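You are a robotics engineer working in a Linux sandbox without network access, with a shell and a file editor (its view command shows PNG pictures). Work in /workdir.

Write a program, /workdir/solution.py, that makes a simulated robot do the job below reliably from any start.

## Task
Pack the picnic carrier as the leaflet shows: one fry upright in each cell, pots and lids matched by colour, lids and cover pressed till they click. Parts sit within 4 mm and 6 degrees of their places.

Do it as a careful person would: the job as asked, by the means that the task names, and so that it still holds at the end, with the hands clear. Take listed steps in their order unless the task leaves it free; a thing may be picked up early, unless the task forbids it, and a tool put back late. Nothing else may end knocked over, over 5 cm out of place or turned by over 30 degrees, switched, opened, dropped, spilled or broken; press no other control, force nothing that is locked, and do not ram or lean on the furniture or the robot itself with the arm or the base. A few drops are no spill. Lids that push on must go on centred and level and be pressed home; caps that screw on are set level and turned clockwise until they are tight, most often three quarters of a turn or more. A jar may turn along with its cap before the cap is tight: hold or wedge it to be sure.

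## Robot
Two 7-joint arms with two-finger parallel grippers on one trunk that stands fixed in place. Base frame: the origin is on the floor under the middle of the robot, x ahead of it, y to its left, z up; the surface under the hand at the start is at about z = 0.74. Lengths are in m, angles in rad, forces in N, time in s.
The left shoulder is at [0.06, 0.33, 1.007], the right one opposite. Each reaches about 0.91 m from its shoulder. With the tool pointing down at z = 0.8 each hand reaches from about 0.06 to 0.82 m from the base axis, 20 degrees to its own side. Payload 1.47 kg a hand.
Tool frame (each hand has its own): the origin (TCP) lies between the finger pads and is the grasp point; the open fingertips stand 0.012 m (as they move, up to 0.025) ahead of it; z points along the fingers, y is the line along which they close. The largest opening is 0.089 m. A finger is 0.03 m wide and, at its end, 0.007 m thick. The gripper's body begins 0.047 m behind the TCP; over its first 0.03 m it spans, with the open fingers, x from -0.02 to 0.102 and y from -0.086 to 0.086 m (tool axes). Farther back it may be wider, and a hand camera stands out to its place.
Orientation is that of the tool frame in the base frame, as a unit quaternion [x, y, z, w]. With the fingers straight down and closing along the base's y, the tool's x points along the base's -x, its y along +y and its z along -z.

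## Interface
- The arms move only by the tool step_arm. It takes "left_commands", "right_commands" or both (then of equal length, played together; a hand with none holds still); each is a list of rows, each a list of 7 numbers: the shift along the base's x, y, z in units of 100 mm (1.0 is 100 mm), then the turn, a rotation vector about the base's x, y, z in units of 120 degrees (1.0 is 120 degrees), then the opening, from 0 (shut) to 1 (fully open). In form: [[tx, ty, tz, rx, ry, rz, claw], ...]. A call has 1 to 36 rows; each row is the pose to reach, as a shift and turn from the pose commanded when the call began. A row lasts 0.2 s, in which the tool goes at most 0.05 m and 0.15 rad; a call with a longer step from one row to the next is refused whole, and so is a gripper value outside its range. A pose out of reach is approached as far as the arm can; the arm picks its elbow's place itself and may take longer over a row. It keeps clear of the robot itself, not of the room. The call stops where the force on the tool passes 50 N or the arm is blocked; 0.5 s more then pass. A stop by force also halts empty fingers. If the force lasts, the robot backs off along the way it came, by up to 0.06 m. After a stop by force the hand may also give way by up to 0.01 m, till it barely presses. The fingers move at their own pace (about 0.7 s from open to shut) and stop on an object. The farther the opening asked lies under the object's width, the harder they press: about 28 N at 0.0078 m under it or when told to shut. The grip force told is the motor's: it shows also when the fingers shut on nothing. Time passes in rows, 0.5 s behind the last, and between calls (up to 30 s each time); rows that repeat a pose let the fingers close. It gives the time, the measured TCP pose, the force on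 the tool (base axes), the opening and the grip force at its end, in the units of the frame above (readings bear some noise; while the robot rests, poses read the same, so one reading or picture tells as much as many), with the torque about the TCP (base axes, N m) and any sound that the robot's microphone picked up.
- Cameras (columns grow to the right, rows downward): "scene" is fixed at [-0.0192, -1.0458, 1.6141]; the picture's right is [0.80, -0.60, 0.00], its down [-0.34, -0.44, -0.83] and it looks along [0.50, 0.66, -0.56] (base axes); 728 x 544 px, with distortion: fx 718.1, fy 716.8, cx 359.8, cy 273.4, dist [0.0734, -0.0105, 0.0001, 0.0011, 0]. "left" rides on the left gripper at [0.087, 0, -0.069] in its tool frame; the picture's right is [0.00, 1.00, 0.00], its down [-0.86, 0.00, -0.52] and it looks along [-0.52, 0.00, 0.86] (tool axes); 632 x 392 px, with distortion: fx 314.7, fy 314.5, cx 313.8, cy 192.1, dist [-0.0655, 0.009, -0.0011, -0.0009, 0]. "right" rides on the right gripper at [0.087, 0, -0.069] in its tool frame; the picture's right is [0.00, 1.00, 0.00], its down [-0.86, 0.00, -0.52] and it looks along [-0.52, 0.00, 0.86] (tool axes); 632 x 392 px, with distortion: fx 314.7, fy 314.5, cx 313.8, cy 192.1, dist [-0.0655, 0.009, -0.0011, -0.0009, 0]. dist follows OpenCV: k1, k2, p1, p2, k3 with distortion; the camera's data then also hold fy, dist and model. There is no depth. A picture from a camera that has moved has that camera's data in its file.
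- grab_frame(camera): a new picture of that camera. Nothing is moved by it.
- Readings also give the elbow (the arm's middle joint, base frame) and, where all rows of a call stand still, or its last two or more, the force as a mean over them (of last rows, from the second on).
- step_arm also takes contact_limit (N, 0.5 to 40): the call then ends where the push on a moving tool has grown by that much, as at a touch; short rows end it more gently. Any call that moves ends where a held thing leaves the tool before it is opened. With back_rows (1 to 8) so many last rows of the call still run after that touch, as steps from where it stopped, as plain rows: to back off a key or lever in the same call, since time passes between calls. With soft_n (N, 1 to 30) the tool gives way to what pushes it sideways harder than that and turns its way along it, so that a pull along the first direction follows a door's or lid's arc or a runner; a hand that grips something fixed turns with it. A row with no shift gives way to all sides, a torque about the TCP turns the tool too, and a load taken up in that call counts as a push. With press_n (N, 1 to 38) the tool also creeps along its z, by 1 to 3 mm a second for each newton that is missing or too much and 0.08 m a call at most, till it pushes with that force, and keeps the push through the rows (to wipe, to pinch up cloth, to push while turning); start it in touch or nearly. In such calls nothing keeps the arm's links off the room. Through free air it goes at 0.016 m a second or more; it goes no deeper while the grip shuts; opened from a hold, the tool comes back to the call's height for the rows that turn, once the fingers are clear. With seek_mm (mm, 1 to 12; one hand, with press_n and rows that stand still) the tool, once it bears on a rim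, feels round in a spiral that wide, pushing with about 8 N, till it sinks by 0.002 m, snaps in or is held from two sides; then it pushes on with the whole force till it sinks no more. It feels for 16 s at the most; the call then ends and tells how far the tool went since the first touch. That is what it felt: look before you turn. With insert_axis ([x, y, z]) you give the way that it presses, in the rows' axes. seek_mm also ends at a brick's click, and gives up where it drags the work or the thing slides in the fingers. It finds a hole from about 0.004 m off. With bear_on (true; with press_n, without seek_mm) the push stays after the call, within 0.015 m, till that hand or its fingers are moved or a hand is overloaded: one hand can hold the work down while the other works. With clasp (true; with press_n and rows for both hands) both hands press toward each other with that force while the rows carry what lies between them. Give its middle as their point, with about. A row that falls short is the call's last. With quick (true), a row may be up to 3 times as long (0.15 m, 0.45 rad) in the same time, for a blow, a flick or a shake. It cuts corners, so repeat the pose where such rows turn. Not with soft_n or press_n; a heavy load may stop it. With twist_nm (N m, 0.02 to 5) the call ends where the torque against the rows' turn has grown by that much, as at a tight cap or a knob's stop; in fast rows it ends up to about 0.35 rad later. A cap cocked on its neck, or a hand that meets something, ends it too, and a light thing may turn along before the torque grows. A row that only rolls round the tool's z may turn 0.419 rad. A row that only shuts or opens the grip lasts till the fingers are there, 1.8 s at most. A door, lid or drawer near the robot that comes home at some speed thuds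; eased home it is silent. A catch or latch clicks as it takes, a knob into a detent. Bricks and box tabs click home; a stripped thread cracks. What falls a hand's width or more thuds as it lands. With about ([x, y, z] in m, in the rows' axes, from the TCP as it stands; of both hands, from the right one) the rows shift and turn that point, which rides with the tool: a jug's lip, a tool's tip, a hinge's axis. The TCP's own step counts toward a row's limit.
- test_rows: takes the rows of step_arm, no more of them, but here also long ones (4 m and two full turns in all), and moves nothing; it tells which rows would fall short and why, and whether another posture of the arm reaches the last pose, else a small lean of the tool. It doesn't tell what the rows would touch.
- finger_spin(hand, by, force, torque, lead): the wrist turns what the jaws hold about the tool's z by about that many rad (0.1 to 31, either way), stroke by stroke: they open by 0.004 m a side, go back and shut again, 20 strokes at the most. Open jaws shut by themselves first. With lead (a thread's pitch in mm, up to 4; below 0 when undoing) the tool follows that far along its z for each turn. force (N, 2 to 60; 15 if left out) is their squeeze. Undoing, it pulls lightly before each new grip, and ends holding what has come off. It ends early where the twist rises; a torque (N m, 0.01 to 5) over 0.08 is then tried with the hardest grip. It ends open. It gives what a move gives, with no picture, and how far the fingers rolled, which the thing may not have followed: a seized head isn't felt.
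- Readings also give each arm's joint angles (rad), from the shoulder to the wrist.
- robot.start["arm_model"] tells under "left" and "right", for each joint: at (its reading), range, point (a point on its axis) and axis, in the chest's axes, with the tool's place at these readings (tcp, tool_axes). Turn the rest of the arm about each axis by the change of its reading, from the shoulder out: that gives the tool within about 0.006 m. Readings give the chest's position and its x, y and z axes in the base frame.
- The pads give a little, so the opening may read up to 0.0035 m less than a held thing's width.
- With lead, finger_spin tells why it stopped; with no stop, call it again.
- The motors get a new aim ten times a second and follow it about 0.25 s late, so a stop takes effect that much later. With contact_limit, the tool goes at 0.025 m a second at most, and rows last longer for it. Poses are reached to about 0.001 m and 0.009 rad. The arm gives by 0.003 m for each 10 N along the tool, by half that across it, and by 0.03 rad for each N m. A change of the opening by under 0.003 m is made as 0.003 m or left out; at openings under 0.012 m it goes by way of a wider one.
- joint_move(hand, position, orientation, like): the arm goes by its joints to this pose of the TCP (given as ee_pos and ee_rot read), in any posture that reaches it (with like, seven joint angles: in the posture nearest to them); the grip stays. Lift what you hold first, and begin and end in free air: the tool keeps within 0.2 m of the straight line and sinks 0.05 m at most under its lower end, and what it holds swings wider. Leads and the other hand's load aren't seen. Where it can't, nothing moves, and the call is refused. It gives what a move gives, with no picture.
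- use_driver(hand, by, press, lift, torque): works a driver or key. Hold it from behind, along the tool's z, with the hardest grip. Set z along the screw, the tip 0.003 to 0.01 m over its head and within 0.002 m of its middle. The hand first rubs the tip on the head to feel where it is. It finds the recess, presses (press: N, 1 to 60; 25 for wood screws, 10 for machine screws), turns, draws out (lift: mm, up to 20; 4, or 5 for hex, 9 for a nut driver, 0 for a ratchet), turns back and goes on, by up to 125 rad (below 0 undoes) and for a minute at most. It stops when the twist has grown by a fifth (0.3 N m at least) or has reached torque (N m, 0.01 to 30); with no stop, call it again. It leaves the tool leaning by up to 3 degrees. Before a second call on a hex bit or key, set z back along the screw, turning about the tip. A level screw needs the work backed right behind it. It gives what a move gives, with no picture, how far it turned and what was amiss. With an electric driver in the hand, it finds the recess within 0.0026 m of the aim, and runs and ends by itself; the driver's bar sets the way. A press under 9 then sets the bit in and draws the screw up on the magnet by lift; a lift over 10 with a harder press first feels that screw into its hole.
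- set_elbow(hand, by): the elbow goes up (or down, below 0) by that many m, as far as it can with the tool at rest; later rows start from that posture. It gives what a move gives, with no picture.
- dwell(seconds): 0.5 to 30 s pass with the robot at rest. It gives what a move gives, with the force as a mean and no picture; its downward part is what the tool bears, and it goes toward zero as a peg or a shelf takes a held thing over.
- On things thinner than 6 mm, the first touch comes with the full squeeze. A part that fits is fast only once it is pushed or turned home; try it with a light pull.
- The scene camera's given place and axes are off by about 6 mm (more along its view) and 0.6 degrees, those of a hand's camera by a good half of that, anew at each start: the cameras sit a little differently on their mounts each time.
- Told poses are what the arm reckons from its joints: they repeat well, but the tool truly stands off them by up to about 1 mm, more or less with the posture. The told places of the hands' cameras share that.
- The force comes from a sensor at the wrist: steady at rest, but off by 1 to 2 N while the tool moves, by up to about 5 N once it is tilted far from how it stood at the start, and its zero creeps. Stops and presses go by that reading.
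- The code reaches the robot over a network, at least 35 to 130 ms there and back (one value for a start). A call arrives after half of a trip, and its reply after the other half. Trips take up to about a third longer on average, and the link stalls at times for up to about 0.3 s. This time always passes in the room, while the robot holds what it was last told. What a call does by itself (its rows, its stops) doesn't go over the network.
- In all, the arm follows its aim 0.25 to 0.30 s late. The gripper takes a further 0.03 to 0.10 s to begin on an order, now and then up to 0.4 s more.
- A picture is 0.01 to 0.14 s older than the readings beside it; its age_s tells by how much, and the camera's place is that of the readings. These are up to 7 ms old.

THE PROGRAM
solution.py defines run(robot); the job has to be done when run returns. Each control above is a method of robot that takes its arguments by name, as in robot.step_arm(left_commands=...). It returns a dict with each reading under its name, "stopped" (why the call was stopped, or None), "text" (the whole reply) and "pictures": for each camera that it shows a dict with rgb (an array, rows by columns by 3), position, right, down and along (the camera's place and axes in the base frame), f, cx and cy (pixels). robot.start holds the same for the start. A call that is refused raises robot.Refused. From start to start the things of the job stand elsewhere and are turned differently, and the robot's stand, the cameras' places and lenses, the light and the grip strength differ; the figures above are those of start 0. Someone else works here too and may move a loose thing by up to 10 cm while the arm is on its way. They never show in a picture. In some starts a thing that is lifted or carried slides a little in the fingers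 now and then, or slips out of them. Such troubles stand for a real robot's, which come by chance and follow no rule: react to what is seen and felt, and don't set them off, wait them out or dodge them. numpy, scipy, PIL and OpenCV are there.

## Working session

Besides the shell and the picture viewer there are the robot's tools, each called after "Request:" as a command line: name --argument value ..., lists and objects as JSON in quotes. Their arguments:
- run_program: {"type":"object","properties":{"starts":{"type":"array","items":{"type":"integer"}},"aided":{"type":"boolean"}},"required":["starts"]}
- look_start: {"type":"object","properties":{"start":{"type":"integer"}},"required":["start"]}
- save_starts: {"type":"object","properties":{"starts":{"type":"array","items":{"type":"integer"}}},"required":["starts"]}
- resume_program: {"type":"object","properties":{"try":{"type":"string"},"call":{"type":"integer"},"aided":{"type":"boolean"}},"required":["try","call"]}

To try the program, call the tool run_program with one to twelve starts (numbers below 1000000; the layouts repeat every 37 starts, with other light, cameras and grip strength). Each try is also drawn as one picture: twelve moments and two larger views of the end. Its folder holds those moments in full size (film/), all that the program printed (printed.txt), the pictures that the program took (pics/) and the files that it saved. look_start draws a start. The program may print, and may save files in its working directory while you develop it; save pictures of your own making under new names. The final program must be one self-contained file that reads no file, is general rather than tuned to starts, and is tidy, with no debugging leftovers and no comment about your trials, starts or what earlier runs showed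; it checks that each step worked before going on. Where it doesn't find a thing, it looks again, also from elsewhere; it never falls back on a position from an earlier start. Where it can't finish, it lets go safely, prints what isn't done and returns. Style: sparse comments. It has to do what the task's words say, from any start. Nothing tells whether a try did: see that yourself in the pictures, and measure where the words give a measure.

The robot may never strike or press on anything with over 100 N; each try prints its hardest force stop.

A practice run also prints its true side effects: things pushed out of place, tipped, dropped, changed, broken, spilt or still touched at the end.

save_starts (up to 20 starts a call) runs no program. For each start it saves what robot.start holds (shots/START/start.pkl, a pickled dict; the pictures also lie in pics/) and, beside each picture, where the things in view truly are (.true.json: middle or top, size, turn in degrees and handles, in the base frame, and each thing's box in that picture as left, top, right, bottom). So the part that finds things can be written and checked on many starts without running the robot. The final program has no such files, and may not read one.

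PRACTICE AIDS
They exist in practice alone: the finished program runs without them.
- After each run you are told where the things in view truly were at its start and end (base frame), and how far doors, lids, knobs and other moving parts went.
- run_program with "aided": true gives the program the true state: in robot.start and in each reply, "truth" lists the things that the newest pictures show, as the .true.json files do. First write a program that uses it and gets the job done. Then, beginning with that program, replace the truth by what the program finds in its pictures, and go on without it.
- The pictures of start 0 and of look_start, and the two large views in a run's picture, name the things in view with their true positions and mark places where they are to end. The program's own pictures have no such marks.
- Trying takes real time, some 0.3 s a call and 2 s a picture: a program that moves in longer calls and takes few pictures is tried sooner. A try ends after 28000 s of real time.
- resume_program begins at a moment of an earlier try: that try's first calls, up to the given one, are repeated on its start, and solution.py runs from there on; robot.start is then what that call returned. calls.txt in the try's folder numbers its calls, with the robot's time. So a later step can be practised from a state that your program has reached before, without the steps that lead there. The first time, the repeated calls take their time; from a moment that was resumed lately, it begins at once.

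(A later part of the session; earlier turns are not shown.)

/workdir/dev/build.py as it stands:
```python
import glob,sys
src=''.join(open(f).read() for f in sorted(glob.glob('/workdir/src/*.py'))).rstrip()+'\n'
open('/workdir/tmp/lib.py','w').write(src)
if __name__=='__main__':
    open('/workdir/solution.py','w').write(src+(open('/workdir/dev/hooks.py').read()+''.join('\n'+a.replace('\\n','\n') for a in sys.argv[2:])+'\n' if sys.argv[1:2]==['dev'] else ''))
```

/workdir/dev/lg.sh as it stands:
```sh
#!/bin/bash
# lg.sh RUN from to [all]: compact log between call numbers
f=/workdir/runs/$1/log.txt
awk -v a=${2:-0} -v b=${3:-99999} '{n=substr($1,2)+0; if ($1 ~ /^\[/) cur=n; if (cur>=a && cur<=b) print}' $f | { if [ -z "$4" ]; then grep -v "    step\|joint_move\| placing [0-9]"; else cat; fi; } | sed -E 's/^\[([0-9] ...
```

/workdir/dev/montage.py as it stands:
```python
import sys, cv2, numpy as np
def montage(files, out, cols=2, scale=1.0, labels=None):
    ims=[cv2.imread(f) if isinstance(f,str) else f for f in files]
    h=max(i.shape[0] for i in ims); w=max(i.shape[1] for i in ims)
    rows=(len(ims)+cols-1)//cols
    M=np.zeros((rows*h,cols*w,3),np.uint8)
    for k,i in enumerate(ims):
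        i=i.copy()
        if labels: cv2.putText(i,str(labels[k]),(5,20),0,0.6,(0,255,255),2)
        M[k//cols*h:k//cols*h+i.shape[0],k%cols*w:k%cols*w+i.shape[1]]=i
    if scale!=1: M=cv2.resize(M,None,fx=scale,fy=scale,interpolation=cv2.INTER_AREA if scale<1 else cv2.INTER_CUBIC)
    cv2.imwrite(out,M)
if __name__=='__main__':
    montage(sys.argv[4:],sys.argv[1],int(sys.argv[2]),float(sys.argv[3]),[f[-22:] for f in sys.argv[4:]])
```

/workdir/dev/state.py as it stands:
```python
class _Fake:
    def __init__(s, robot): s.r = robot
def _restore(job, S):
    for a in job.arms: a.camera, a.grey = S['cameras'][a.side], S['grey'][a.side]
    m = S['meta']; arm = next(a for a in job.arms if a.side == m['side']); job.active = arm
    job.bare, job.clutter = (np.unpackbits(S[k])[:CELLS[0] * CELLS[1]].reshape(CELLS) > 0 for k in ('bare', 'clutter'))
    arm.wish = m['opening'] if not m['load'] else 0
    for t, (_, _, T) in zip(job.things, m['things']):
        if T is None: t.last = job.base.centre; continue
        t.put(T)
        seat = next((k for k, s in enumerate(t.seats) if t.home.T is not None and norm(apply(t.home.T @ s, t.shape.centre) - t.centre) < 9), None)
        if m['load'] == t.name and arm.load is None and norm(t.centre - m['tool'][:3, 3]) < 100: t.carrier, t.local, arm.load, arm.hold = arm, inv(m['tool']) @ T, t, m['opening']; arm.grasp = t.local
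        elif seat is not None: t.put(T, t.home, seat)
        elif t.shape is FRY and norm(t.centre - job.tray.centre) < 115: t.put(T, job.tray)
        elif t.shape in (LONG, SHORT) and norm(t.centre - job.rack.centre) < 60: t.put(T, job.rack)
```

Request:
resume_program --try "044_start377" --call 435

```text
start 377: the program ran to its end; ended at 1666 s after 489 calls; force stops 0; side effects: none; picture: runs/045_start377/film.png
truly, at the start (base frame, m): carrier base middle [0.698, -0.093, 0.754], turned -85.0 degrees; mayonnaise pot middle [0.761, -0.34, 0.761], turned -102.0 degrees; horseradish pot middle [0.645, -0.376, 0.761], turned -102.0 degrees; mustard pot middle [0.665, -0.239, 0.761], turned -139.0 degrees; ice pack middle [0.627, 0.048, 0.771], turned -2.0 degrees; parmesan shaker middle [0.573, -0.174, 0.773], turned -28.0 degrees; fry holder middle [0.545, -0.052, 0.765], turned -102.0 degrees; long divider middle [0.825, 0.096, 0.771], turned -100.0 degrees; short divider middle [0.786, 0.103, 0.771], turned -100.0 degrees; short divider middle [0.746, 0.11, 0.771], turned -100.0 degrees; zucchini fry middle [0.605, 0.298, 0.762], turned -82.0 degrees; zucchini fry middle [0.609, 0.257, 0.762], turned -89.0 degrees; zucchini fry middle [0.613, 0.207, 0.762], turned -83.0 degrees; zucchini fry middle [0.712, 0.311, 0.762], turned -87.0 degrees; zucchini fry middle [0.717, 0.261, 0.762], turned -81.0 degrees; zucchini fry middle [0.72, 0.218, 0.762], turned -85.0 degrees
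truly, at the end (base frame, m): carrier base middle [0.656, -0.043, 0.754], turned -85.0 degrees; mayonnaise pot middle [0.688, 0.015, 0.767], turned -127.0 degrees; horseradish pot middle [0.693, -0.039, 0.767], turned -81.0 degrees; mustard pot middle [0.699, -0.094, 0.767], turned -134.0 degrees; ice pack middle [0.659, -0.096, 0.777], turned -84.0 degrees; parmesan shaker middle [0.622, -0.1, 0.779], turned -20.0 degrees; fry holder middle [0.625, -0.015, 0.771], turned 95.0 degrees; long divider middle [0.61, -0.289, 0.741], turned 0.0 degrees; short divider middle [0.829, 0.142, 0.771], turned -98.0 degrees; short divider middle [0.789, 0.147, 0.771], turned -98.0 degrees; zucchini fry middle [0.603, 0.306, 0.762], turned -83.0 degrees; zucchini fry middle [0.606, 0.265, 0.762], turned -90.0 degrees; zucchini fry middle [0.609, 0.215, 0.762], turned -84.0 degrees; zucchini fry middle [0.71, 0.317, 0.762], turned -89.0 degrees; zucchini fry middle [0.713, 0.267, 0.762], turned -83.0 degrees; zucchini fry middle [0.716, 0.224, 0.762], turned -86.0 degrees
490 no grip on the long divider
570 the long divider left the fingers
847 the long divider left the fingers
924 not done: long divider, short divider, short divider, fry, fry, fry, f
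```

```bash
cd /workdir && W=215 dev/lg.sh 045_start377 435 930 | grep -v "refit \(FRY\|TRAY\|SHORT\|BASE\|HOLDER\)\|search\|test:\|PACK" | head -120
```

```text
435 RECOVER long divider
445 refit RACK q 0.62 d [-0.2 0 0] 
475 refit RACK q 0.58 d [0 0 0.1] 
485 refit RACK q 0.71 d [0.1 -0.1 0] 
485 RECOVERED (793.9 44.4 757.6 yaw 79.7 tilt 144.4)
485 DRAG long divider (793.9 44.4 757.6 yaw 79.7 tilt 144.4)
488 descend short 80.5
490 TROUBLE no grip on the long divider
491 RECOVER long divider
501 refit RACK q 0.01 d [2.4 3.4 0] r [0 0 -0.8] 
501 RECOVERED (709.5 85.0 760.2 yaw 96.3 tilt 90.7)
501 plan left cost 26.9 w 50 pick[1.6 lean -28 bear 117 slack 46 open 65] place[16.3 lean 60 bear 13 slack 264 open 59 seat None drop 0.0] PARK (666.7 167.5 793.6 yaw -157.5 tilt 90.0)
503 plan left cost 30.9 w 50 pick[5.6 lean -28 bear 117 slack 46 open 65] place[16.3 lean 60 bear 13 slack 264 open 59 seat None drop 0.0] PARK (666.7 167.5 793.6 yaw -157.5 tilt 90.0)
505 plan left cost 34.9 w 50 pick[9.6 lean -28 bear 117 slack 46 open 65] place[16.3 lean 60 bear 13 slack 264 open 59 seat None drop 0.0] PARK (666.7 167.5 793.6 yaw -157.5 tilt 90.0)
507 plan left cost 11.9 w 50 pick[0.9 lean 28 bear -63 slack 46 open 65] place[2.0 lean 30 bear 2 slack 17 open 59 seat None drop 0.0] PARK (592.3 -287.7 741.5 yaw 135.0 tilt 90.0)
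522 refit RACK q 0.67 d [-0.1 -0.1 0.1] 
522 refit LONG q 0.80 d [0.2 -0.1 -0.2] r [0.1 -0.3 0] 
522 refit LONG q 0.80 d [0 0 -0] 
522 plan left cost 11.7 w 50 pick[0.9 lean 28 bear -64 slack 47 open 65] place[1.9 lean 30 bear 2 slack 17 open 59 seat None drop 0.0] PARK (592.3 -287.7 741.5 yaw 135.0 tilt 90.0)
525 descend short 0.2
526 descend short -0.1
528 took w 49.9 q [0 1 0.4 1.2 0.2 0.8 -1.4]
532 descend short 3.2
533 plan right cost 27.1 w 50 pick[1.2 lean -30 bear -51 slack 81 open 65] place[16.1 lean 60 bear -44 slack 93 open 59 seat None drop 0.0] PARK (662.5 117.7 793.6 yaw 88.9 tilt 90.0)
541 refit LONG q 0.84 d [1.4 -0.7 -0.1] 
541 refit LONG q 0.84 d [0 0 -0] 
541 plan right cost 26.0 w 50 pick[1.0 lean -30 bear -51 slack 80 open 65] place[16.0 lean 60 bear -44 slack 93 open 59 seat None drop 0.0] PARK (662.5 117.7 793.6 yaw 88.9 tilt 90.0)
544 descend short 0.5
545 descend short 4.5
547 took w 49.9 q [-0.2 0.9 0.3 1.4 0.2 1.3 0.7]
553 grip LONG q 0.73 d [-0.2 0.3 0.2] 
553 refit RACK q 0.64 d [2.8 0.1 0] 
555 descend short 15.3
558 grip LONG q 0.68 d [0.1 0.2 0.1] r [0 -0.9 0] 
558 grip LONG q 0.66 d [-0.3 0.1 0.6] r [0 -1.2 0] 
558 refit RACK q 0.72 d [4.5 -0.4 0] 
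560 descend short 15.7
563 grip LONG q 0.73 d [0 0.3 0.1] r [0 -1.1 0.1] 
563 refit RACK q 0.71 d [2.9 0 0] 
565 descend short 15.7
568 grip LONG q 0.62 d [0.2 0.1 -0.4] r [0 -1.7 0] 
568 grip LONG q 0.68 d [-0.8 0 1] r [0 -2.5 0] 
568 refit RACK q 0.73 d [5.1 -0.2 0] 
568 placing NONE
568 placing NONE
568 insert False
568 placing NONE
568 insert False
570 TROUBLE the long divider left the fingers
571 RECOVER long divider
581 RECOVERED (591.6 -248.3 741.6 yaw 140.2 tilt 90.0)
581 plan right cost 26.7 w 50 pick[1.4 lean -30 bear -50 slack 76 open 65] place[16.4 lean 60 bear -44 slack 82 open 59 seat None drop 0.0] PARK (677.6 117.6 793.5 yaw -3.5 tilt 90.0)
586 refit LONG q 0.81 d [0.1 0 0] r [0 0 -0.3] 
586 refit LONG q 0.81 d [0 0 -0] 
586 plan right cost 26.0 w 50 pick[1.0 lean -30 bear -50 slack 77 open 65] place[16.0 lean 60 bear -44 slack 82 open 59 seat None drop 0.0] PARK (677.6 117.6 793.5 yaw -3.5 tilt 90.0)
589 descend short -0.3
590 descend short 4.5
592 took w 49.9 q [-0.2 0.9 0.3 1.4 0.1 1.3 0.7]
597 grip LONG q 0.65 d [-0.4 0.3 0.2] 
597 grip LONG q 0.67 d [-1.5 0 1.5] r [-0.1 -0.6 -0.1] 
597 refit RACK q 0.74 d [3.7 -0.2 0] 
599 descend short 16.2
602 grip LONG q 0.69 d [-0.4 0.3 0.1] 
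602 grip LONG q 0.71 d [-1.4 0 1.5] r [0 -0.6 0] 
602 refit RACK q 0.74 d [4.4 0.2 0] 
604 descend short 16.3
607 grip LONG q 0.64 d [-0.4 0.3 0.1] r [0 -1 0.1] 
607 grip LONG q 0.67 d [-1.4 0 1.5] r [-0.1 -1.6 0] 
607 refit RACK q 0.72 d [3.3 0.4 0] r [0 0 -0.4] 
609 descend short 16.5
612 grip LONG q 0.44 d [-1.2 0.1 -0.9] r [0 -0.5 0] 
612 grip LONG q 0.70 d [-1.3 0.1 1.2] r [0 -3.1 0] 
612 refit RACK q 0.73 d [5.4 -0.1 0] 
612 placing NONE
612 placing NONE
612 insert False
612 placing NONE
612 insert False
616 descend short 5.4
617 plan right cost 26.0 w 50 pick[1.0 lean -30 bear -51 slack 81 open 65] place[16.0 lean 60 bear -44 slack 68 open 59 seat None drop 0.0] PARK (694.0 118.6 793.5 yaw -40.3 tilt 90.0)
622 refit LONG q 0.80 d [1.9 -0.3 -0.1] 
622 refit LONG q 0.78 d [0.1 -0.1 0] 
622 plan right cost 26.0 w 50 pick[1.0 lean -30 bear -51 slack 82 open 65] place[16.0 lean 60 bear -44 slack 67 open 59 seat None drop 0.0] PARK (694.0 118.6 793.5 yaw -40.3 tilt 90.0)
625 descend short -0.5
626 descend short 4.6
628 took w 49.9 q [-0.2 0.8 0.2 1.4 0.2 1.3 0.7]
634 grip LONG q 0.69 d [-0.2 0.2 0.2] r [0 -0.3 0.1] 
634 grip LONG q 0.70 d [-1 0 1.4] r [0 -0.8 0] 
634 refit RACK q 0.76 d [3.5 0.1 0] 
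636 descend short 15.8
639 grip LONG q 0.68 d [-0.2 0.2 0.2] r [0 -0.4 0.1] 
639 grip LONG q 0.67 d [-0.9 0 1.4] r [0 -0.9 0] 
639 refit RACK q 0.74 d [3.9 -0.1 0] 
641 descend short 15.5
644 grip LONG q 0.67 d [0 0.2 0.1] r [0 -1 0.1] 
644 grip LONG q 0.71 d [-0.8 0.1 1.2] r [0 -1.6 0] 
644 refit RACK q 0.72 d [3.2 0.2 0.1] 
646 descend short 15.7
649 grip LONG q 0.57 d [0.2 0.2 -0.1] r [0 -1.6 0] 
649 grip LONG q 0.66 d [-0.8 0.1 1.2] r [0 -2.4 0] 
649 refit RACK q 0.72 d [5.8 -0.4 0] 
649 placing NONE
649 placing NONE
649 insert False
649 placing NONE
649 insert False
653 descend short 4.0
654 plan right cost 26.0 w 50 pick[1.0 lean -30 bear -49 slack 83 open 65] place[16.0 lean 60 bear -43 slack 57 open 59 seat None drop 0.0] PARK (710.5 118.2 793.5 yaw 8.9 tilt 90.0)
659 refit LONG q 0.84 d [0.4 0.5 0] r [0 0 -0.3] 
659 refit LONG q 0.84 d [0 0 -0] 
659 plan right cost 26.0 w 50 pick[1.0 lean -30 bear -49 slack 80 open 65] place[16.0 lean 60 bear -43 slack 58 open 59 seat None drop 0.0] PARK (710.5 118.2 793.5 yaw 8.9 tilt 90.0)
662 descend short -0.6
663 descend short 4.5
665 took w 49.9 q [-0.2 0.8 0.2 1.4 0.2 1.3 0.6]
671 grip LONG q 0.63 d [0 0.2 0.4] 
671 grip LONG q 0.70 d [-1 0 1.8] r [0 -0.5 0] 
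671 refit RACK q 0.70 d [3.4 0 0] r [0 0 -0.4] 
673 descend short 16.0
676 grip LONG q 0.60 d [0.1 0.1 0.1] r [-0.1 -0.5 0.1] 
676 grip LONG q 0.70 d [-0.9 0 1.7] r [0 -1.1 0] 
```

```bash
cd /workdir && W=200 dev/lg.sh 045_start377 435 490 all | grep "search LONG\|^48[5-9]\|^490" | cut -c1-170; W=200 dev/lg.sh 045_start377 548 565 all | grep "step\|placing"; python dev/rl.py 045_start377 3 530 482:LONG 485:LONG 498:a 553:f 558:f 563:f
```

```text
445 search LONG 3 12 q 0.34 (793.6 24.7 741.5 yaw 66.1 tilt 90.0)
445 search LONG 3 20 q 0.41 (514.2 -1.2 774.7 yaw 90.0 tilt 137.6)
475 search LONG 8 12 q 0.42 (791.7 20.3 741.5 yaw 74.0 tilt 90.0)
475 search LONG 8 20 q 0.44 (504.4 -19.5 786.3 yaw -90.0 tilt 152.8)
485 refit BASE q 0.82 d [-0.9 -0.4 0] 
485 refit RACK q 0.71 d [0.1 -0.1 0] 
485 refit FRY q 0.81 d [0.6 0.2 0] 
485 refit FRY q 0.74 d [0.6 0.3 0] r [0 0 0.3] 
485 refit FRY q 0.86 d [0.5 0.1 0] 
485 search LONG 3 12 q 0.34 (793.7 24.0 741.6 yaw 65.9 tilt 90.0)
485 search LONG 3 20 q 0.54 (793.9 44.4 757.6 yaw 79.7 tilt 144.4)
485 RECOVERED (793.9 44.4 757.6 yaw 79.7 tilt 144.4)
485 DRAG long divider (793.9 44.4 757.6 yaw 79.7 tilt 144.4)
486 step l 21 [813.7 55.6 806.2] F [0.3, -0.3, 0.4] w 0.0888 q [0.4 1.2 0 0.8 0 0.7 0.1] 
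487 step l 2 [813.7 55.7 806.4] F [0.3, -0.1, 0.4] w 0.0 q [0.4 1.2 0 0.9 0 0.7 0.1] 
488 step l 22 [814.1 54 788.9] F [0.4, 0.0, 0.9] w 0.0 q [0.4 1.2 0 0.8 0 0.7 0.1] stopped in row 9 (left hand): the force on the tool changed by as much as was asked; th
488 descend short 80.5
489 step l 22 [720.8 90.7 789] F [2.5, -2.4, 3.5] w 0.0 q [0.4 0.8 0 1.6 0 0.3 0.1] 
490 step l 4 [713.6 95.9 788.8] F [3.5, -2.8, 5.1] w 0.0 q [0.4 0.8 0 1.7 -0.1 0.3 0.1] 
490 TROUBLE no grip on the long divider
548 step r 5 [611.1 -270.9 783.4] F [-0.4, 0.8, -0.5] w 0.0499 q [-0.2 0.8 0.3 1.4 0.2 1.3 0.7] 
548 placing 16.0 lean 60 bear -44 slack 92 seat None drop 0.0
549 step r 4 [612.4 -270.6 789.8] F [-0.5, 0.8, -0.3] w 0.0499 q [-0.2 0.8 0.3 1.4 0.2 1.3 0.7] 
550 step r 22 [636.8 145 818] F [-1.2, 0.8, -1.4] w 0.0499 q [1.1 0.9 -0.3 1.4 -1.3 0.6 2.1] 
551 step r 3 [637.8 144 817.6] F [-1.3, 0.7, -1.0] w 0.0499 q [1.1 0.9 -0.3 1.4 -1.3 0.6 2.1] 
553 placing 16.0 lean 60 bear -44 slack 90 seat None drop 0.0
554 step r 3 [640.9 145.4 817.8] F [-1.5, 1.1, -1.0] w 0.0499 q [1.1 0.9 -0.3 1.4 -1.3 0.6 2.1] 
555 step r 12 [640.9 146.8 806.5] F [-1.3, 0.8, -0.3] w 0.0499 q [1.1 1 -0.3 1.4 -1.3 0.6 2.1] stopped in row 7 (right hand): the force on the tool changed by as much as was asked; the 
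556 step r 3 [640.9 145.8 812.7] F [-1.0, 0.9, -0.9] w 0.0499 q [1.1 1 -0.3 1.4 -1.3 0.6 2.1] 
556 placing 16.0 lean 60 bear -44 slack 90 seat None drop 0.0
558 placing 16.1 lean 61 bear -44 slack 86 seat None drop 0.0
559 step r 3 [644 145.5 812.3] F [-1.1, 0.6, -1.2] w 0.0499 q [1.1 1 -0.3 1.4 -1.3 0.6 2.1] 
560 step r 11 [644 145.8 806.1] F [-1.3, 0.9, -0.2] w 0.0499 q [1.1 1 -0.4 1.4 -1.3 0.6 2.1] stopped in row 6 (right hand): the force on the tool changed by as much as was asked; the 
561 step r 3 [643.9 145.1 812.1] F [-1.3, 0.7, -1.2] w 0.0499 q [1.1 1 -0.3 1.4 -1.3 0.6 2.1] 
561 placing 16.1 lean 61 bear -44 slack 86 seat None drop 0.0
563 placing 16.1 lean 61 bear -44 slack 85 seat None drop 0.0
564 step r 3 [649.1 145.6 812.7] F [-1.2, 0.7, -1.2] w 0.0499 q [1.1 1 -0.3 1.4 -1.3 0.6 2.1] 
565 step r 11 [649.8 145.9 806.1] F [-0.9, 0.8, 0.2] w 0.0499 q [1.1 1 -0.4 1.3 -1.3 0.6 2.1] stopped in row 6 (right hand): the force on the tool changed by as much as was asked; the 
```

View /workdir/tmp/o.png

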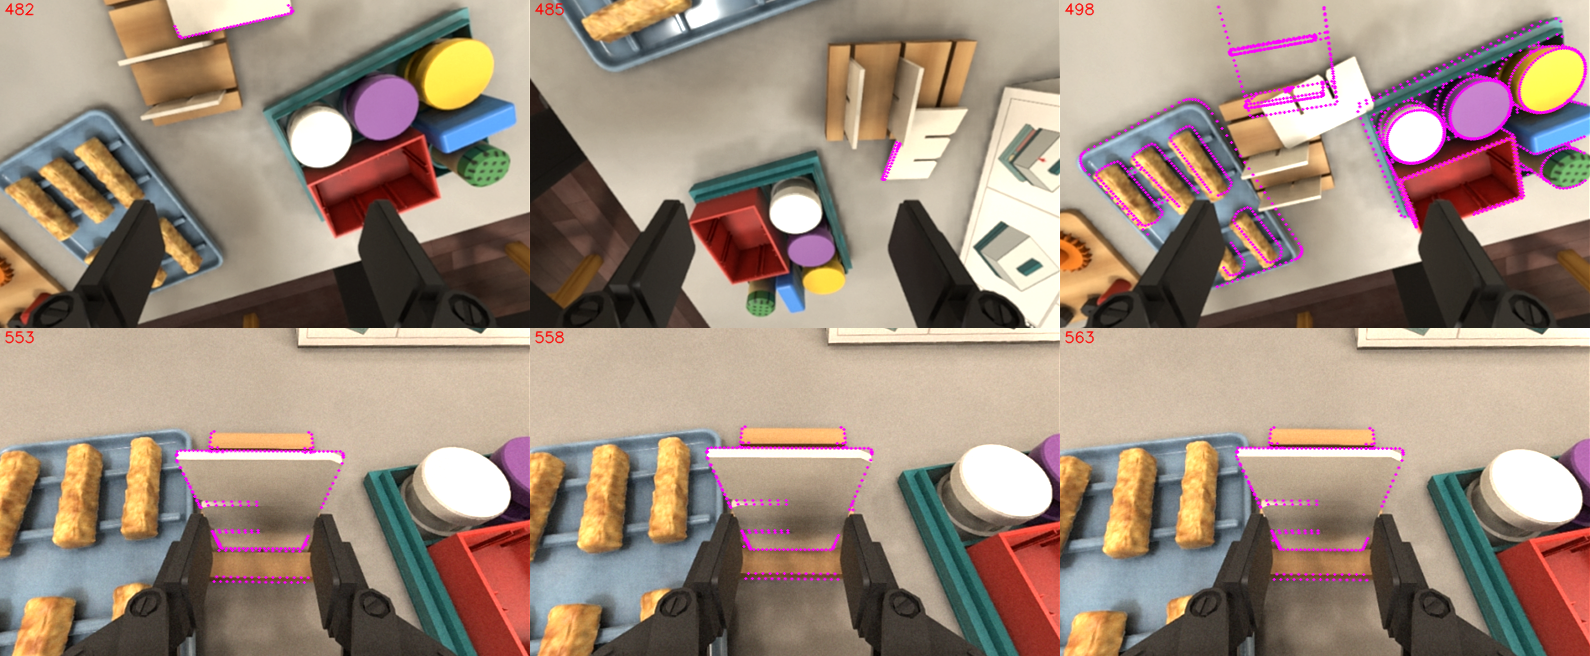

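```bash
cd /workdir && ls && wc -l src/*.py && diff -r tmp/src_bak5 src | head -200
```

```text
dev
log.txt
pics
runs
shots
solution.py
src
start0
tmp
   314 src/10_geometry.py
   458 src/20_vision.py
   179 src/30_arm.py
   221 src/40_plan.py
   274 src/50_scene.py
   564 src/60_job.py
  2010 total
diff -r tmp/src_bak5/40_plan.py src/40_plan.py
102c102
<         return [pinches(shape, 20.2, 24, 3, 59), pinches(shape, 54, 7, 3, 59, across, 1),
---
>         return [pinches(shape, 20.2, 24, 3, 59, deep=22), pinches(shape, 54, 7, 3, 59, across, 1, deep=26),
diff -r tmp/src_bak5/50_scene.py src/50_scene.py
235c235,236
<         T, spots = thing.T, [Spot(thing.T)]
---
>         T = thing.shape.levelled(thing.T) if thing.carrier is self.rack else thing.T
>         spots = [Spot(T)]
241c242
<         if thing.shape is FRY and thing.askew:
---
>         if thing.shape is FRY and thing.carrier is None and abs(T[2, 2]) < 0.98:
diff -r tmp/src_bak5/60_job.py src/60_job.py
305a306
>         jammed = thing.carrier is self.rack and leaving[:2] @ (thing.centre - self.rack.centre)[:2] > 2
308a310,313
>         if jammed:
>             # Leaning outward in an end slot, a divider would take the rack along.
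>             arm.go(arm.within_reach(shifted(thing.shape.levelled(start), z=1) @ inv(arm.grasp)), step=5)
>             leaving = UP
404c409
<     def touch(self, thing, spots, force):
---
>     def touch(self, thing, spots, force, depth):
417c422
<         self.descend(arm, shifted(stop.tool, z=-6 - force), force, force + 10)
---
>         self.descend(arm, shifted(stop.tool, z=-depth), force, depth + 4)
422c427
<         arm, clear = self.touch(thing, [Spot(thing.T @ pose(z=2 * thing.shape.half[2]))], force)
---
>         arm, clear = self.touch(thing, [Spot(thing.T @ pose(z=2 * thing.shape.half[2]))], force, force + 6)
428c433,437
<         """Slide a thing that cannot be gripped toward open space, with the fingertips on its top."""
---
>         """Slide a thing that cannot be gripped toward open space within reach, with the fingertips on its top."""
>         def merit(shift):
>             slack = max(arm.slack(tool(*thing.centre + shift, 0)) for arm in self.arms)
>             return np.minimum(room[cells_of(points + shift)], 70).mean() + min(slack, 30) / 2 - 0.1 * norm(shift)
> 
431c440,441
<         taken = ~self.bare | (self.relief(thing).maps[0] > apply(thing.T, thing.shape.corners)[:, 2].min() + 4)
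---
>         heights = apply(thing.T, thing.shape.corners)[:, 2]
>         taken = ~self.bare | (self.relief(thing).maps[0] > heights.min() + 4)
433,434c443
<         shift = max(slides(points, taken, 130) or 15 * SIDES,
<                     key=lambda s: np.minimum(room[cells_of(points + s)], 70).mean() - 0.1 * norm(s) + RANDOM.random())
---
>         shift = max(slides(points, taken, 130) or 15 * SIDES, key=lambda s: merit(s) + RANDOM.random())
437c446
<             arm, _ = self.touch(thing, spots, 3)
---
>             arm, _ = self.touch(thing, spots, 3, np.ptp(heights) + 6)
```

```bash
cd /workdir && cat src/60_job.py | sed -n 1,300p
```

```text
# ---------------------------------------------------------------- the job

def cloud_of(arm):
    """Points on the hand and on what it holds, in the tool frame; a load held off its middle may swing down."""
    cloud = [*hand(round(arm.width), 2), hand(round(arm.width if arm.load else arm.wish), 2)[0]]
    if arm.load:
        low, high = arm.load.shape.centre - arm.load.shape.half, arm.load.shape.centre + arm.load.shape.half
        box = apply(arm.load.local, skin([(low[0], high[0], low[1], high[1], z) for z in (low[2], high[2])], 9))
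        up = arm.T[2, :3]
        cloud += [box, box - up * abs(np.cross(box.mean(0) - PADS, up)[1])]
    return np.vstack(cloud)


def over(T, other):
    """T at the height of another pose."""
    return shifted(T, z=other[2, 3] - T[2, 3])


class Job(Scene):
    def __init__(self, robot):
        super().__init__()
        self.arms = [Arm(robot, "left"), Arm(robot, "right")]
        self.active = None

    # moving

    def use(self, arm):
        if self.active is not arm:
            self.park()
        self.active = arm

    def handy(self, point):
        """Put the arm to use that is best placed to look at a point."""
        arm = min(self.arms, key=lambda a: (not a.load, norm(point - a.shoulder) - 80 * (a is self.active)))
        self.use(arm)
        return arm

    def park(self):
        if arm := self.active:
            with suppress(Trouble):
                self.travel(arm, arm.rest)
            with suppress(Trouble):
                arm.unwind()
            self.active = None

    def retreat(self):
        if arm := self.active:
            with suppress(Trouble):
                self.back_off(arm, min(25, TABLE + 250 - arm.T[2, 3]))
            if arm.twisted:
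                self.park()

    @contextmanager
    def attempt(self):
        """After a mishap in the block, tell of it and get clear."""
        try:
            yield
        except Trouble as trouble:
            print(trouble)
            self.retreat()

    def forgive(self):
        for arm in self.arms:
            arm.shunned.clear()

    def clear_of(self, arm, T):
        """The pose T, raised until the hand and its load are clear of everything."""
        relief = self.relief(arm.load)
        for _ in range(2):
            T = arm.within_reach(shifted(T, z=max(relief.rise(T, cloud_of(arm), 12) + 12, 0)), 4)
        return T

    def rise(self, arm):
        clear = self.clear_of(arm, arm.T)
        if clear[2, 3] > arm.T[2, 3] + 2:
            arm.go(arm.within_reach(shifted(arm.T, z=min(40, clear[2, 3] - arm.T[2, 3])), 2), clear, step=20)

    def travel(self, arm, goal):
        """Rise clear of everything and move over it to a clear pose at or above the goal."""
        self.rise(arm)
        goal, cruise = self.clear_of(arm, goal), TABLE + (20 if arm.load else 115)
        if gap(arm.T, goal) > 3:
            arm.go(*route(arm, goal, self.relief(arm.load), cloud_of(arm), cruise), step=30 if arm.load else 45)

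    def descend(self, arm, T, touch, slow=6):
        """Go straight down to T until something is touched; returns how far short of T the tool stopped."""
        height = max(arm.T[2, 3] - T[2, 3], 0)
        if gap(arm.T, over(T, arm.T)) > 3:
            arm.go(arm.within_reach(over(T, arm.T), 1), step=20)
        heights = [height, *np.arange(height, slow, -5), *np.arange(min(slow, height), 0, -2), 0]
        arm.go(*(arm.within_reach(shifted(T, z=h), 1) for h in heights), step=8, touch=touch)
        return arm.T[2, 3] - T[2, 3]

    def back_off(self, arm, height):
        arm.go(arm.within_reach(shifted(arm.T, z=height), 1), step=12)

    # looking

    def look(self, arm):
        """A picture, without the haze of the clear cover once that lies between the camera and the base."""
        return arm.look(0.35 * (self.cover.carrier is not None))

    def sweep_table(self, shift=0):
        self.park()
        views = []
        for arm in self.arms:
            for x, y in (540, 380), (720, 350), (720, 40), (540, 70):
                T = tool(0, 0, 0, 0, 31)
                point = np.array([x - shift, (y + 2 * shift) * arm.sign, TABLE])
                arm.go(arm.within_reach(shifted(T, *(point - apply(T @ arm.camera, [0, 0, 410])))))
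                views.append(arm.look())
            arm.grey = table_grey(views[-4:]) if arm.grey is None else arm.grey
            arm.go(arm.rest)
            arm.unwind()
        return views

    def survey(self):
        for arm in self.arms[::-1]:
            arm.go(shifted(arm.T, z=max(1050 - arm.T[2, 3], 0)), arm.rest)
            arm.unwind()
        views = self.sweep_table()
        if not self.find(self.base, views, WORKSPACE):
            views += self.sweep_table(50)
            if not self.find(self.base, views, WORKSPACE):
                raise Trouble("the base is not to be seen")
        self.find(self.leaflet, views, WORKSPACE)
        for arm in self.arms:
            self.use(arm)
            close = []
            for bearing, lean, distance, aside in ((110, 0, 250, 70), (20, 20, 300, -120), (0, 10, 300, 120),
                                                   (-80, 0, 230, -60), (-145, 0, 280, 0)):
                self.travel(arm, arm.aiming(self.base.centre, arm.sign * bearing, lean, distance, arm.sign * aside))
                close.append(arm.look())
            self.base.put(calibrate(arm, close, self.base.T))
        for view in views:
            view.cache.clear()
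        self.find(self.leaflet, views, WORKSPACE)
        if self.find_all(views):
            views += self.sweep_table(50)
            for thing in self.find_all(views):
                if thing.T is None and thing.glimpse is not None:
                    self.find_all(self.circle(thing.glimpse))
                thing.last = self.base.centre
        self.chart(views)

    def circle(self, point, distance=280, arm=None):
        """Pictures of a point from three sides."""
        arm, views = arm or self.handy(point), []
        for bearing in sorted((-100, 0, 100), reverse=bool(arm.bearing(arm.T) > 0)):
            self.travel(arm, arm.aiming(np.r_[point[:2], TABLE + 20], bearing, 0 if bearing else 5, distance))
            if not arm.load and arm.wish < SPAN:
                arm.grip(SPAN)
            views.append(self.look(arm))
        return views

    def recover(self, thing):
        """Find a thing near where it was last, else anywhere, else near where it showed faintly from afar."""
        def found(views, area):
            self.update(views, thing.last)
            return [self.relocate(lost, views, area) for lost in (thing, *self.off_tray(views))][0]

        def near(point):
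            return point is not None and found(self.circle(point, RANDOM.uniform(250, 290)), around(point, 190))

        self.forgive()
        if not (near(thing.last) or found(self.sweep_table(RANDOM.uniform(0, 50)), WORKSPACE) or near(thing.glimpse)):
            raise Trouble(f"the {thing.name} is not to be seen")

    def check_home(self, home, view):
        """Refit what a thing is to go into."""
        whole = self.base if home.rides(self.base) else home
        if not self.follow(whole, [view]):
            if not self.follow(whole, self.circle(whole.centre, 330)):
                raise Trouble(f"the {whole.name} is not to be seen")
        elif home is not whole:
            self.refit(home, [view], 2.8, 1.2, 0.7)

    def check_upright(self, fry, arm):
        """Whether a fry is seen standing, from straight above."""
        for bearing in 0, 30, -30:
            centre = fry.centre
            T = tool(0, 0, 0, np.degrees(arm.azimuth(centre)) + bearing, 20)
            self.travel(arm, shifted(T, *centre + 185 * UP - (T @ arm.camera)[:3, 3]))
            view = arm.look()
            if fry.seat is not None:
                self.check_home(fry.home, view)
            if norm(fry.centre - centre) < 10 and self.stands(fry, view):
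                return True
        return False

    def check_grip(self, arm, view):
        """Refit the held thing, which may have slid in the fingers; returns whether it is seen there."""
        def refit(*spread):
            return fit(thing.shape, start, [view], self.others(thing), freedom(*spread))

        thing, start = arm.load, arm.T @ arm.grasp
        if thing.shape is FRY:
            axes = np.c_[np.cross(arm.T[:3, 1], start[:3, 2]), arm.T[:3, 1], start[:3, 2]]
            T, q = refit((0.5, 0.5, 4), (4, 0, 0), axes, apply(start, FRY.centre) - apply(arm.T, PADS))
        else:
            T, q = refit((1.3, 0.6, 1.3), (0.6, 1.5, 0.6), arm.T)
            slid, better = refit((12, 0.6, 12), (0.6, 22, 0.6), arm.T) if q < 0.7 else (T, q)
            if better > max(q + 0.22, 0.45):
                T, q, arm.grasp = slid, better, inv(arm.T) @ slid
        thing.put(T if q > 0.3 else start, arm)
        return q > 0.3

    # handling

    def choose(self, thing):
        """The best way to move a thing: home if it can be, else to where it can be gripped anew."""
        arms = {arm: 0.8 * (arm is not self.active) for arm in self.arms}
        relief, starts, goals = self.relief(thing), self.starts(thing), self.goals(thing)
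        racked = thing.carrier is self.rack
        goals += [] if racked else self.slots(thing)
        best = best_plan(arms, thing.shape, starts, goals, relief)
        least = best.cost - 8
        for spot in (self.slots(thing) if racked else self.parking(thing)) if least > 10 else ():
            there = best_plan(arms, thing.shape, starts, [spot], relief)
            if there.cost < least and apart(thing.shape, spot.pose, thing.T) > 15:
                onward = best_plan(arms, thing.shape, variants(thing.shape, [spot]), goals, relief).cost
                aimless = 100 + angle(spot.pose[:3, 2], goals[0].pose[:3, 2]) + 20 * RANDOM.random()
                if there.cost + min(onward, aimless) < least:
                    best, least = there, there.cost + min(onward, aimless)
        if best.arm is None:
            if thing.seat is None:
                self.drag(thing)
            raise Trouble(f"no grip on the {thing.name}")
        return best

    @staticmethod
    def vantage(thing, T):
        """A pose behind a grip from which the camera sees the thing well."""
        if T[2, 0] < -0.1 or T[2, 0] > 0.6:
            T = tool(*thing.centre, heading(T), 30 * (T[2, 0] > 0))
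        return T @ pose(z=apply(inv(T), thing.centre)[2] - 55 - 1.1 * thing.shape.radius)

    def study(self, thing, arm, vantage):
        """Look at a thing from close by; returns whether it was where it was thought to be."""
        views, before = [], thing.T
        standing = thing.shape is FRY and abs(before[2, 2]) > 0.98
        if standing and self.check_upright(thing, arm):
            return True
        if standing or thing.askew:
            views += self.circle(thing.centre, 200, arm)
        elif thing.carrier is self.rack:
            self.travel(arm, min((vantage @ pose(y=y) for y in (-75, 75)), key=lambda T: -arm.slack(T)))
            views.append(arm.look())
        self.travel(arm, vantage)
        views.append(arm.look())
        self.update(views, arm.T[:3, 3])
        if thing.seat is not None:
            self.check_home(thing.home, views[-1])
        elif not self.follow(thing, views):
            thing.lose()
            raise Trouble(f"the {thing.name} is not where it was")
        elif thing.last is not None:
            self.turn_over(thing, views)
        return apart(thing.shape, before, thing.T) < 12

    def take(self, thing, choose):
        """Look at a thing and grip it by the plan that choose gives."""
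        seen = None
        for attempt in range(8):
            plan = choose(thing)
            arm, pick, place = plan.arm, plan.pick.tool, plan.place.tool
            if attempt == 0 and arm.twisted:
                self.park()
            self.use(arm)
            self.rise(arm)
            vantage, lifted, lowering = (arm.within_reach(T, 4) for T in (
                self.vantage(thing, pick), shifted(pick, z=60), shifted(place, z=60)))
            if not arm.can(vantage, lifted, pick, lifted, lowering, place):
                arm.shunned.append(place if arm.can(vantage, lifted, pick) else pick)
                if arm.twisted:
                    self.park()
                continue
            arm.wish = plan.pick.opening
            if seen is arm:
                break
            seen = arm if self.study(thing, arm, vantage) else None
        else:
            raise Trouble(f"no way to the {thing.name}")
        self.travel(arm, pick)
        if self.descend(arm, pick, 5, 2) > 2:
            arm.shunned.append(pick)
            raise Trouble(f"something is in the way of the {thing.name}")
        if thing.shape in DIVIDERS and plan.width > 10:
            # Feel for what it lies on, and leave room for the tips to advance as they close.
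            self.descend(arm, shifted(pick, z=-9), 2, 9)
            self.back_off(arm, (tip_depth(arm.width) - tip_depth(plan.width)) * pick[2, 2] - 0.7)
        arm.grip(0)
        if not max(plan.width - 4.5, 0.45 * plan.width) < arm.width < plan.width + 4.5:
            arm.grip(plan.pick.opening)
            arm.shunned.append(pick)
            if thing.seat is None:
                thing.lose()
            raise Trouble(f"the grip on the {thing.name} missed")
        return plan
```

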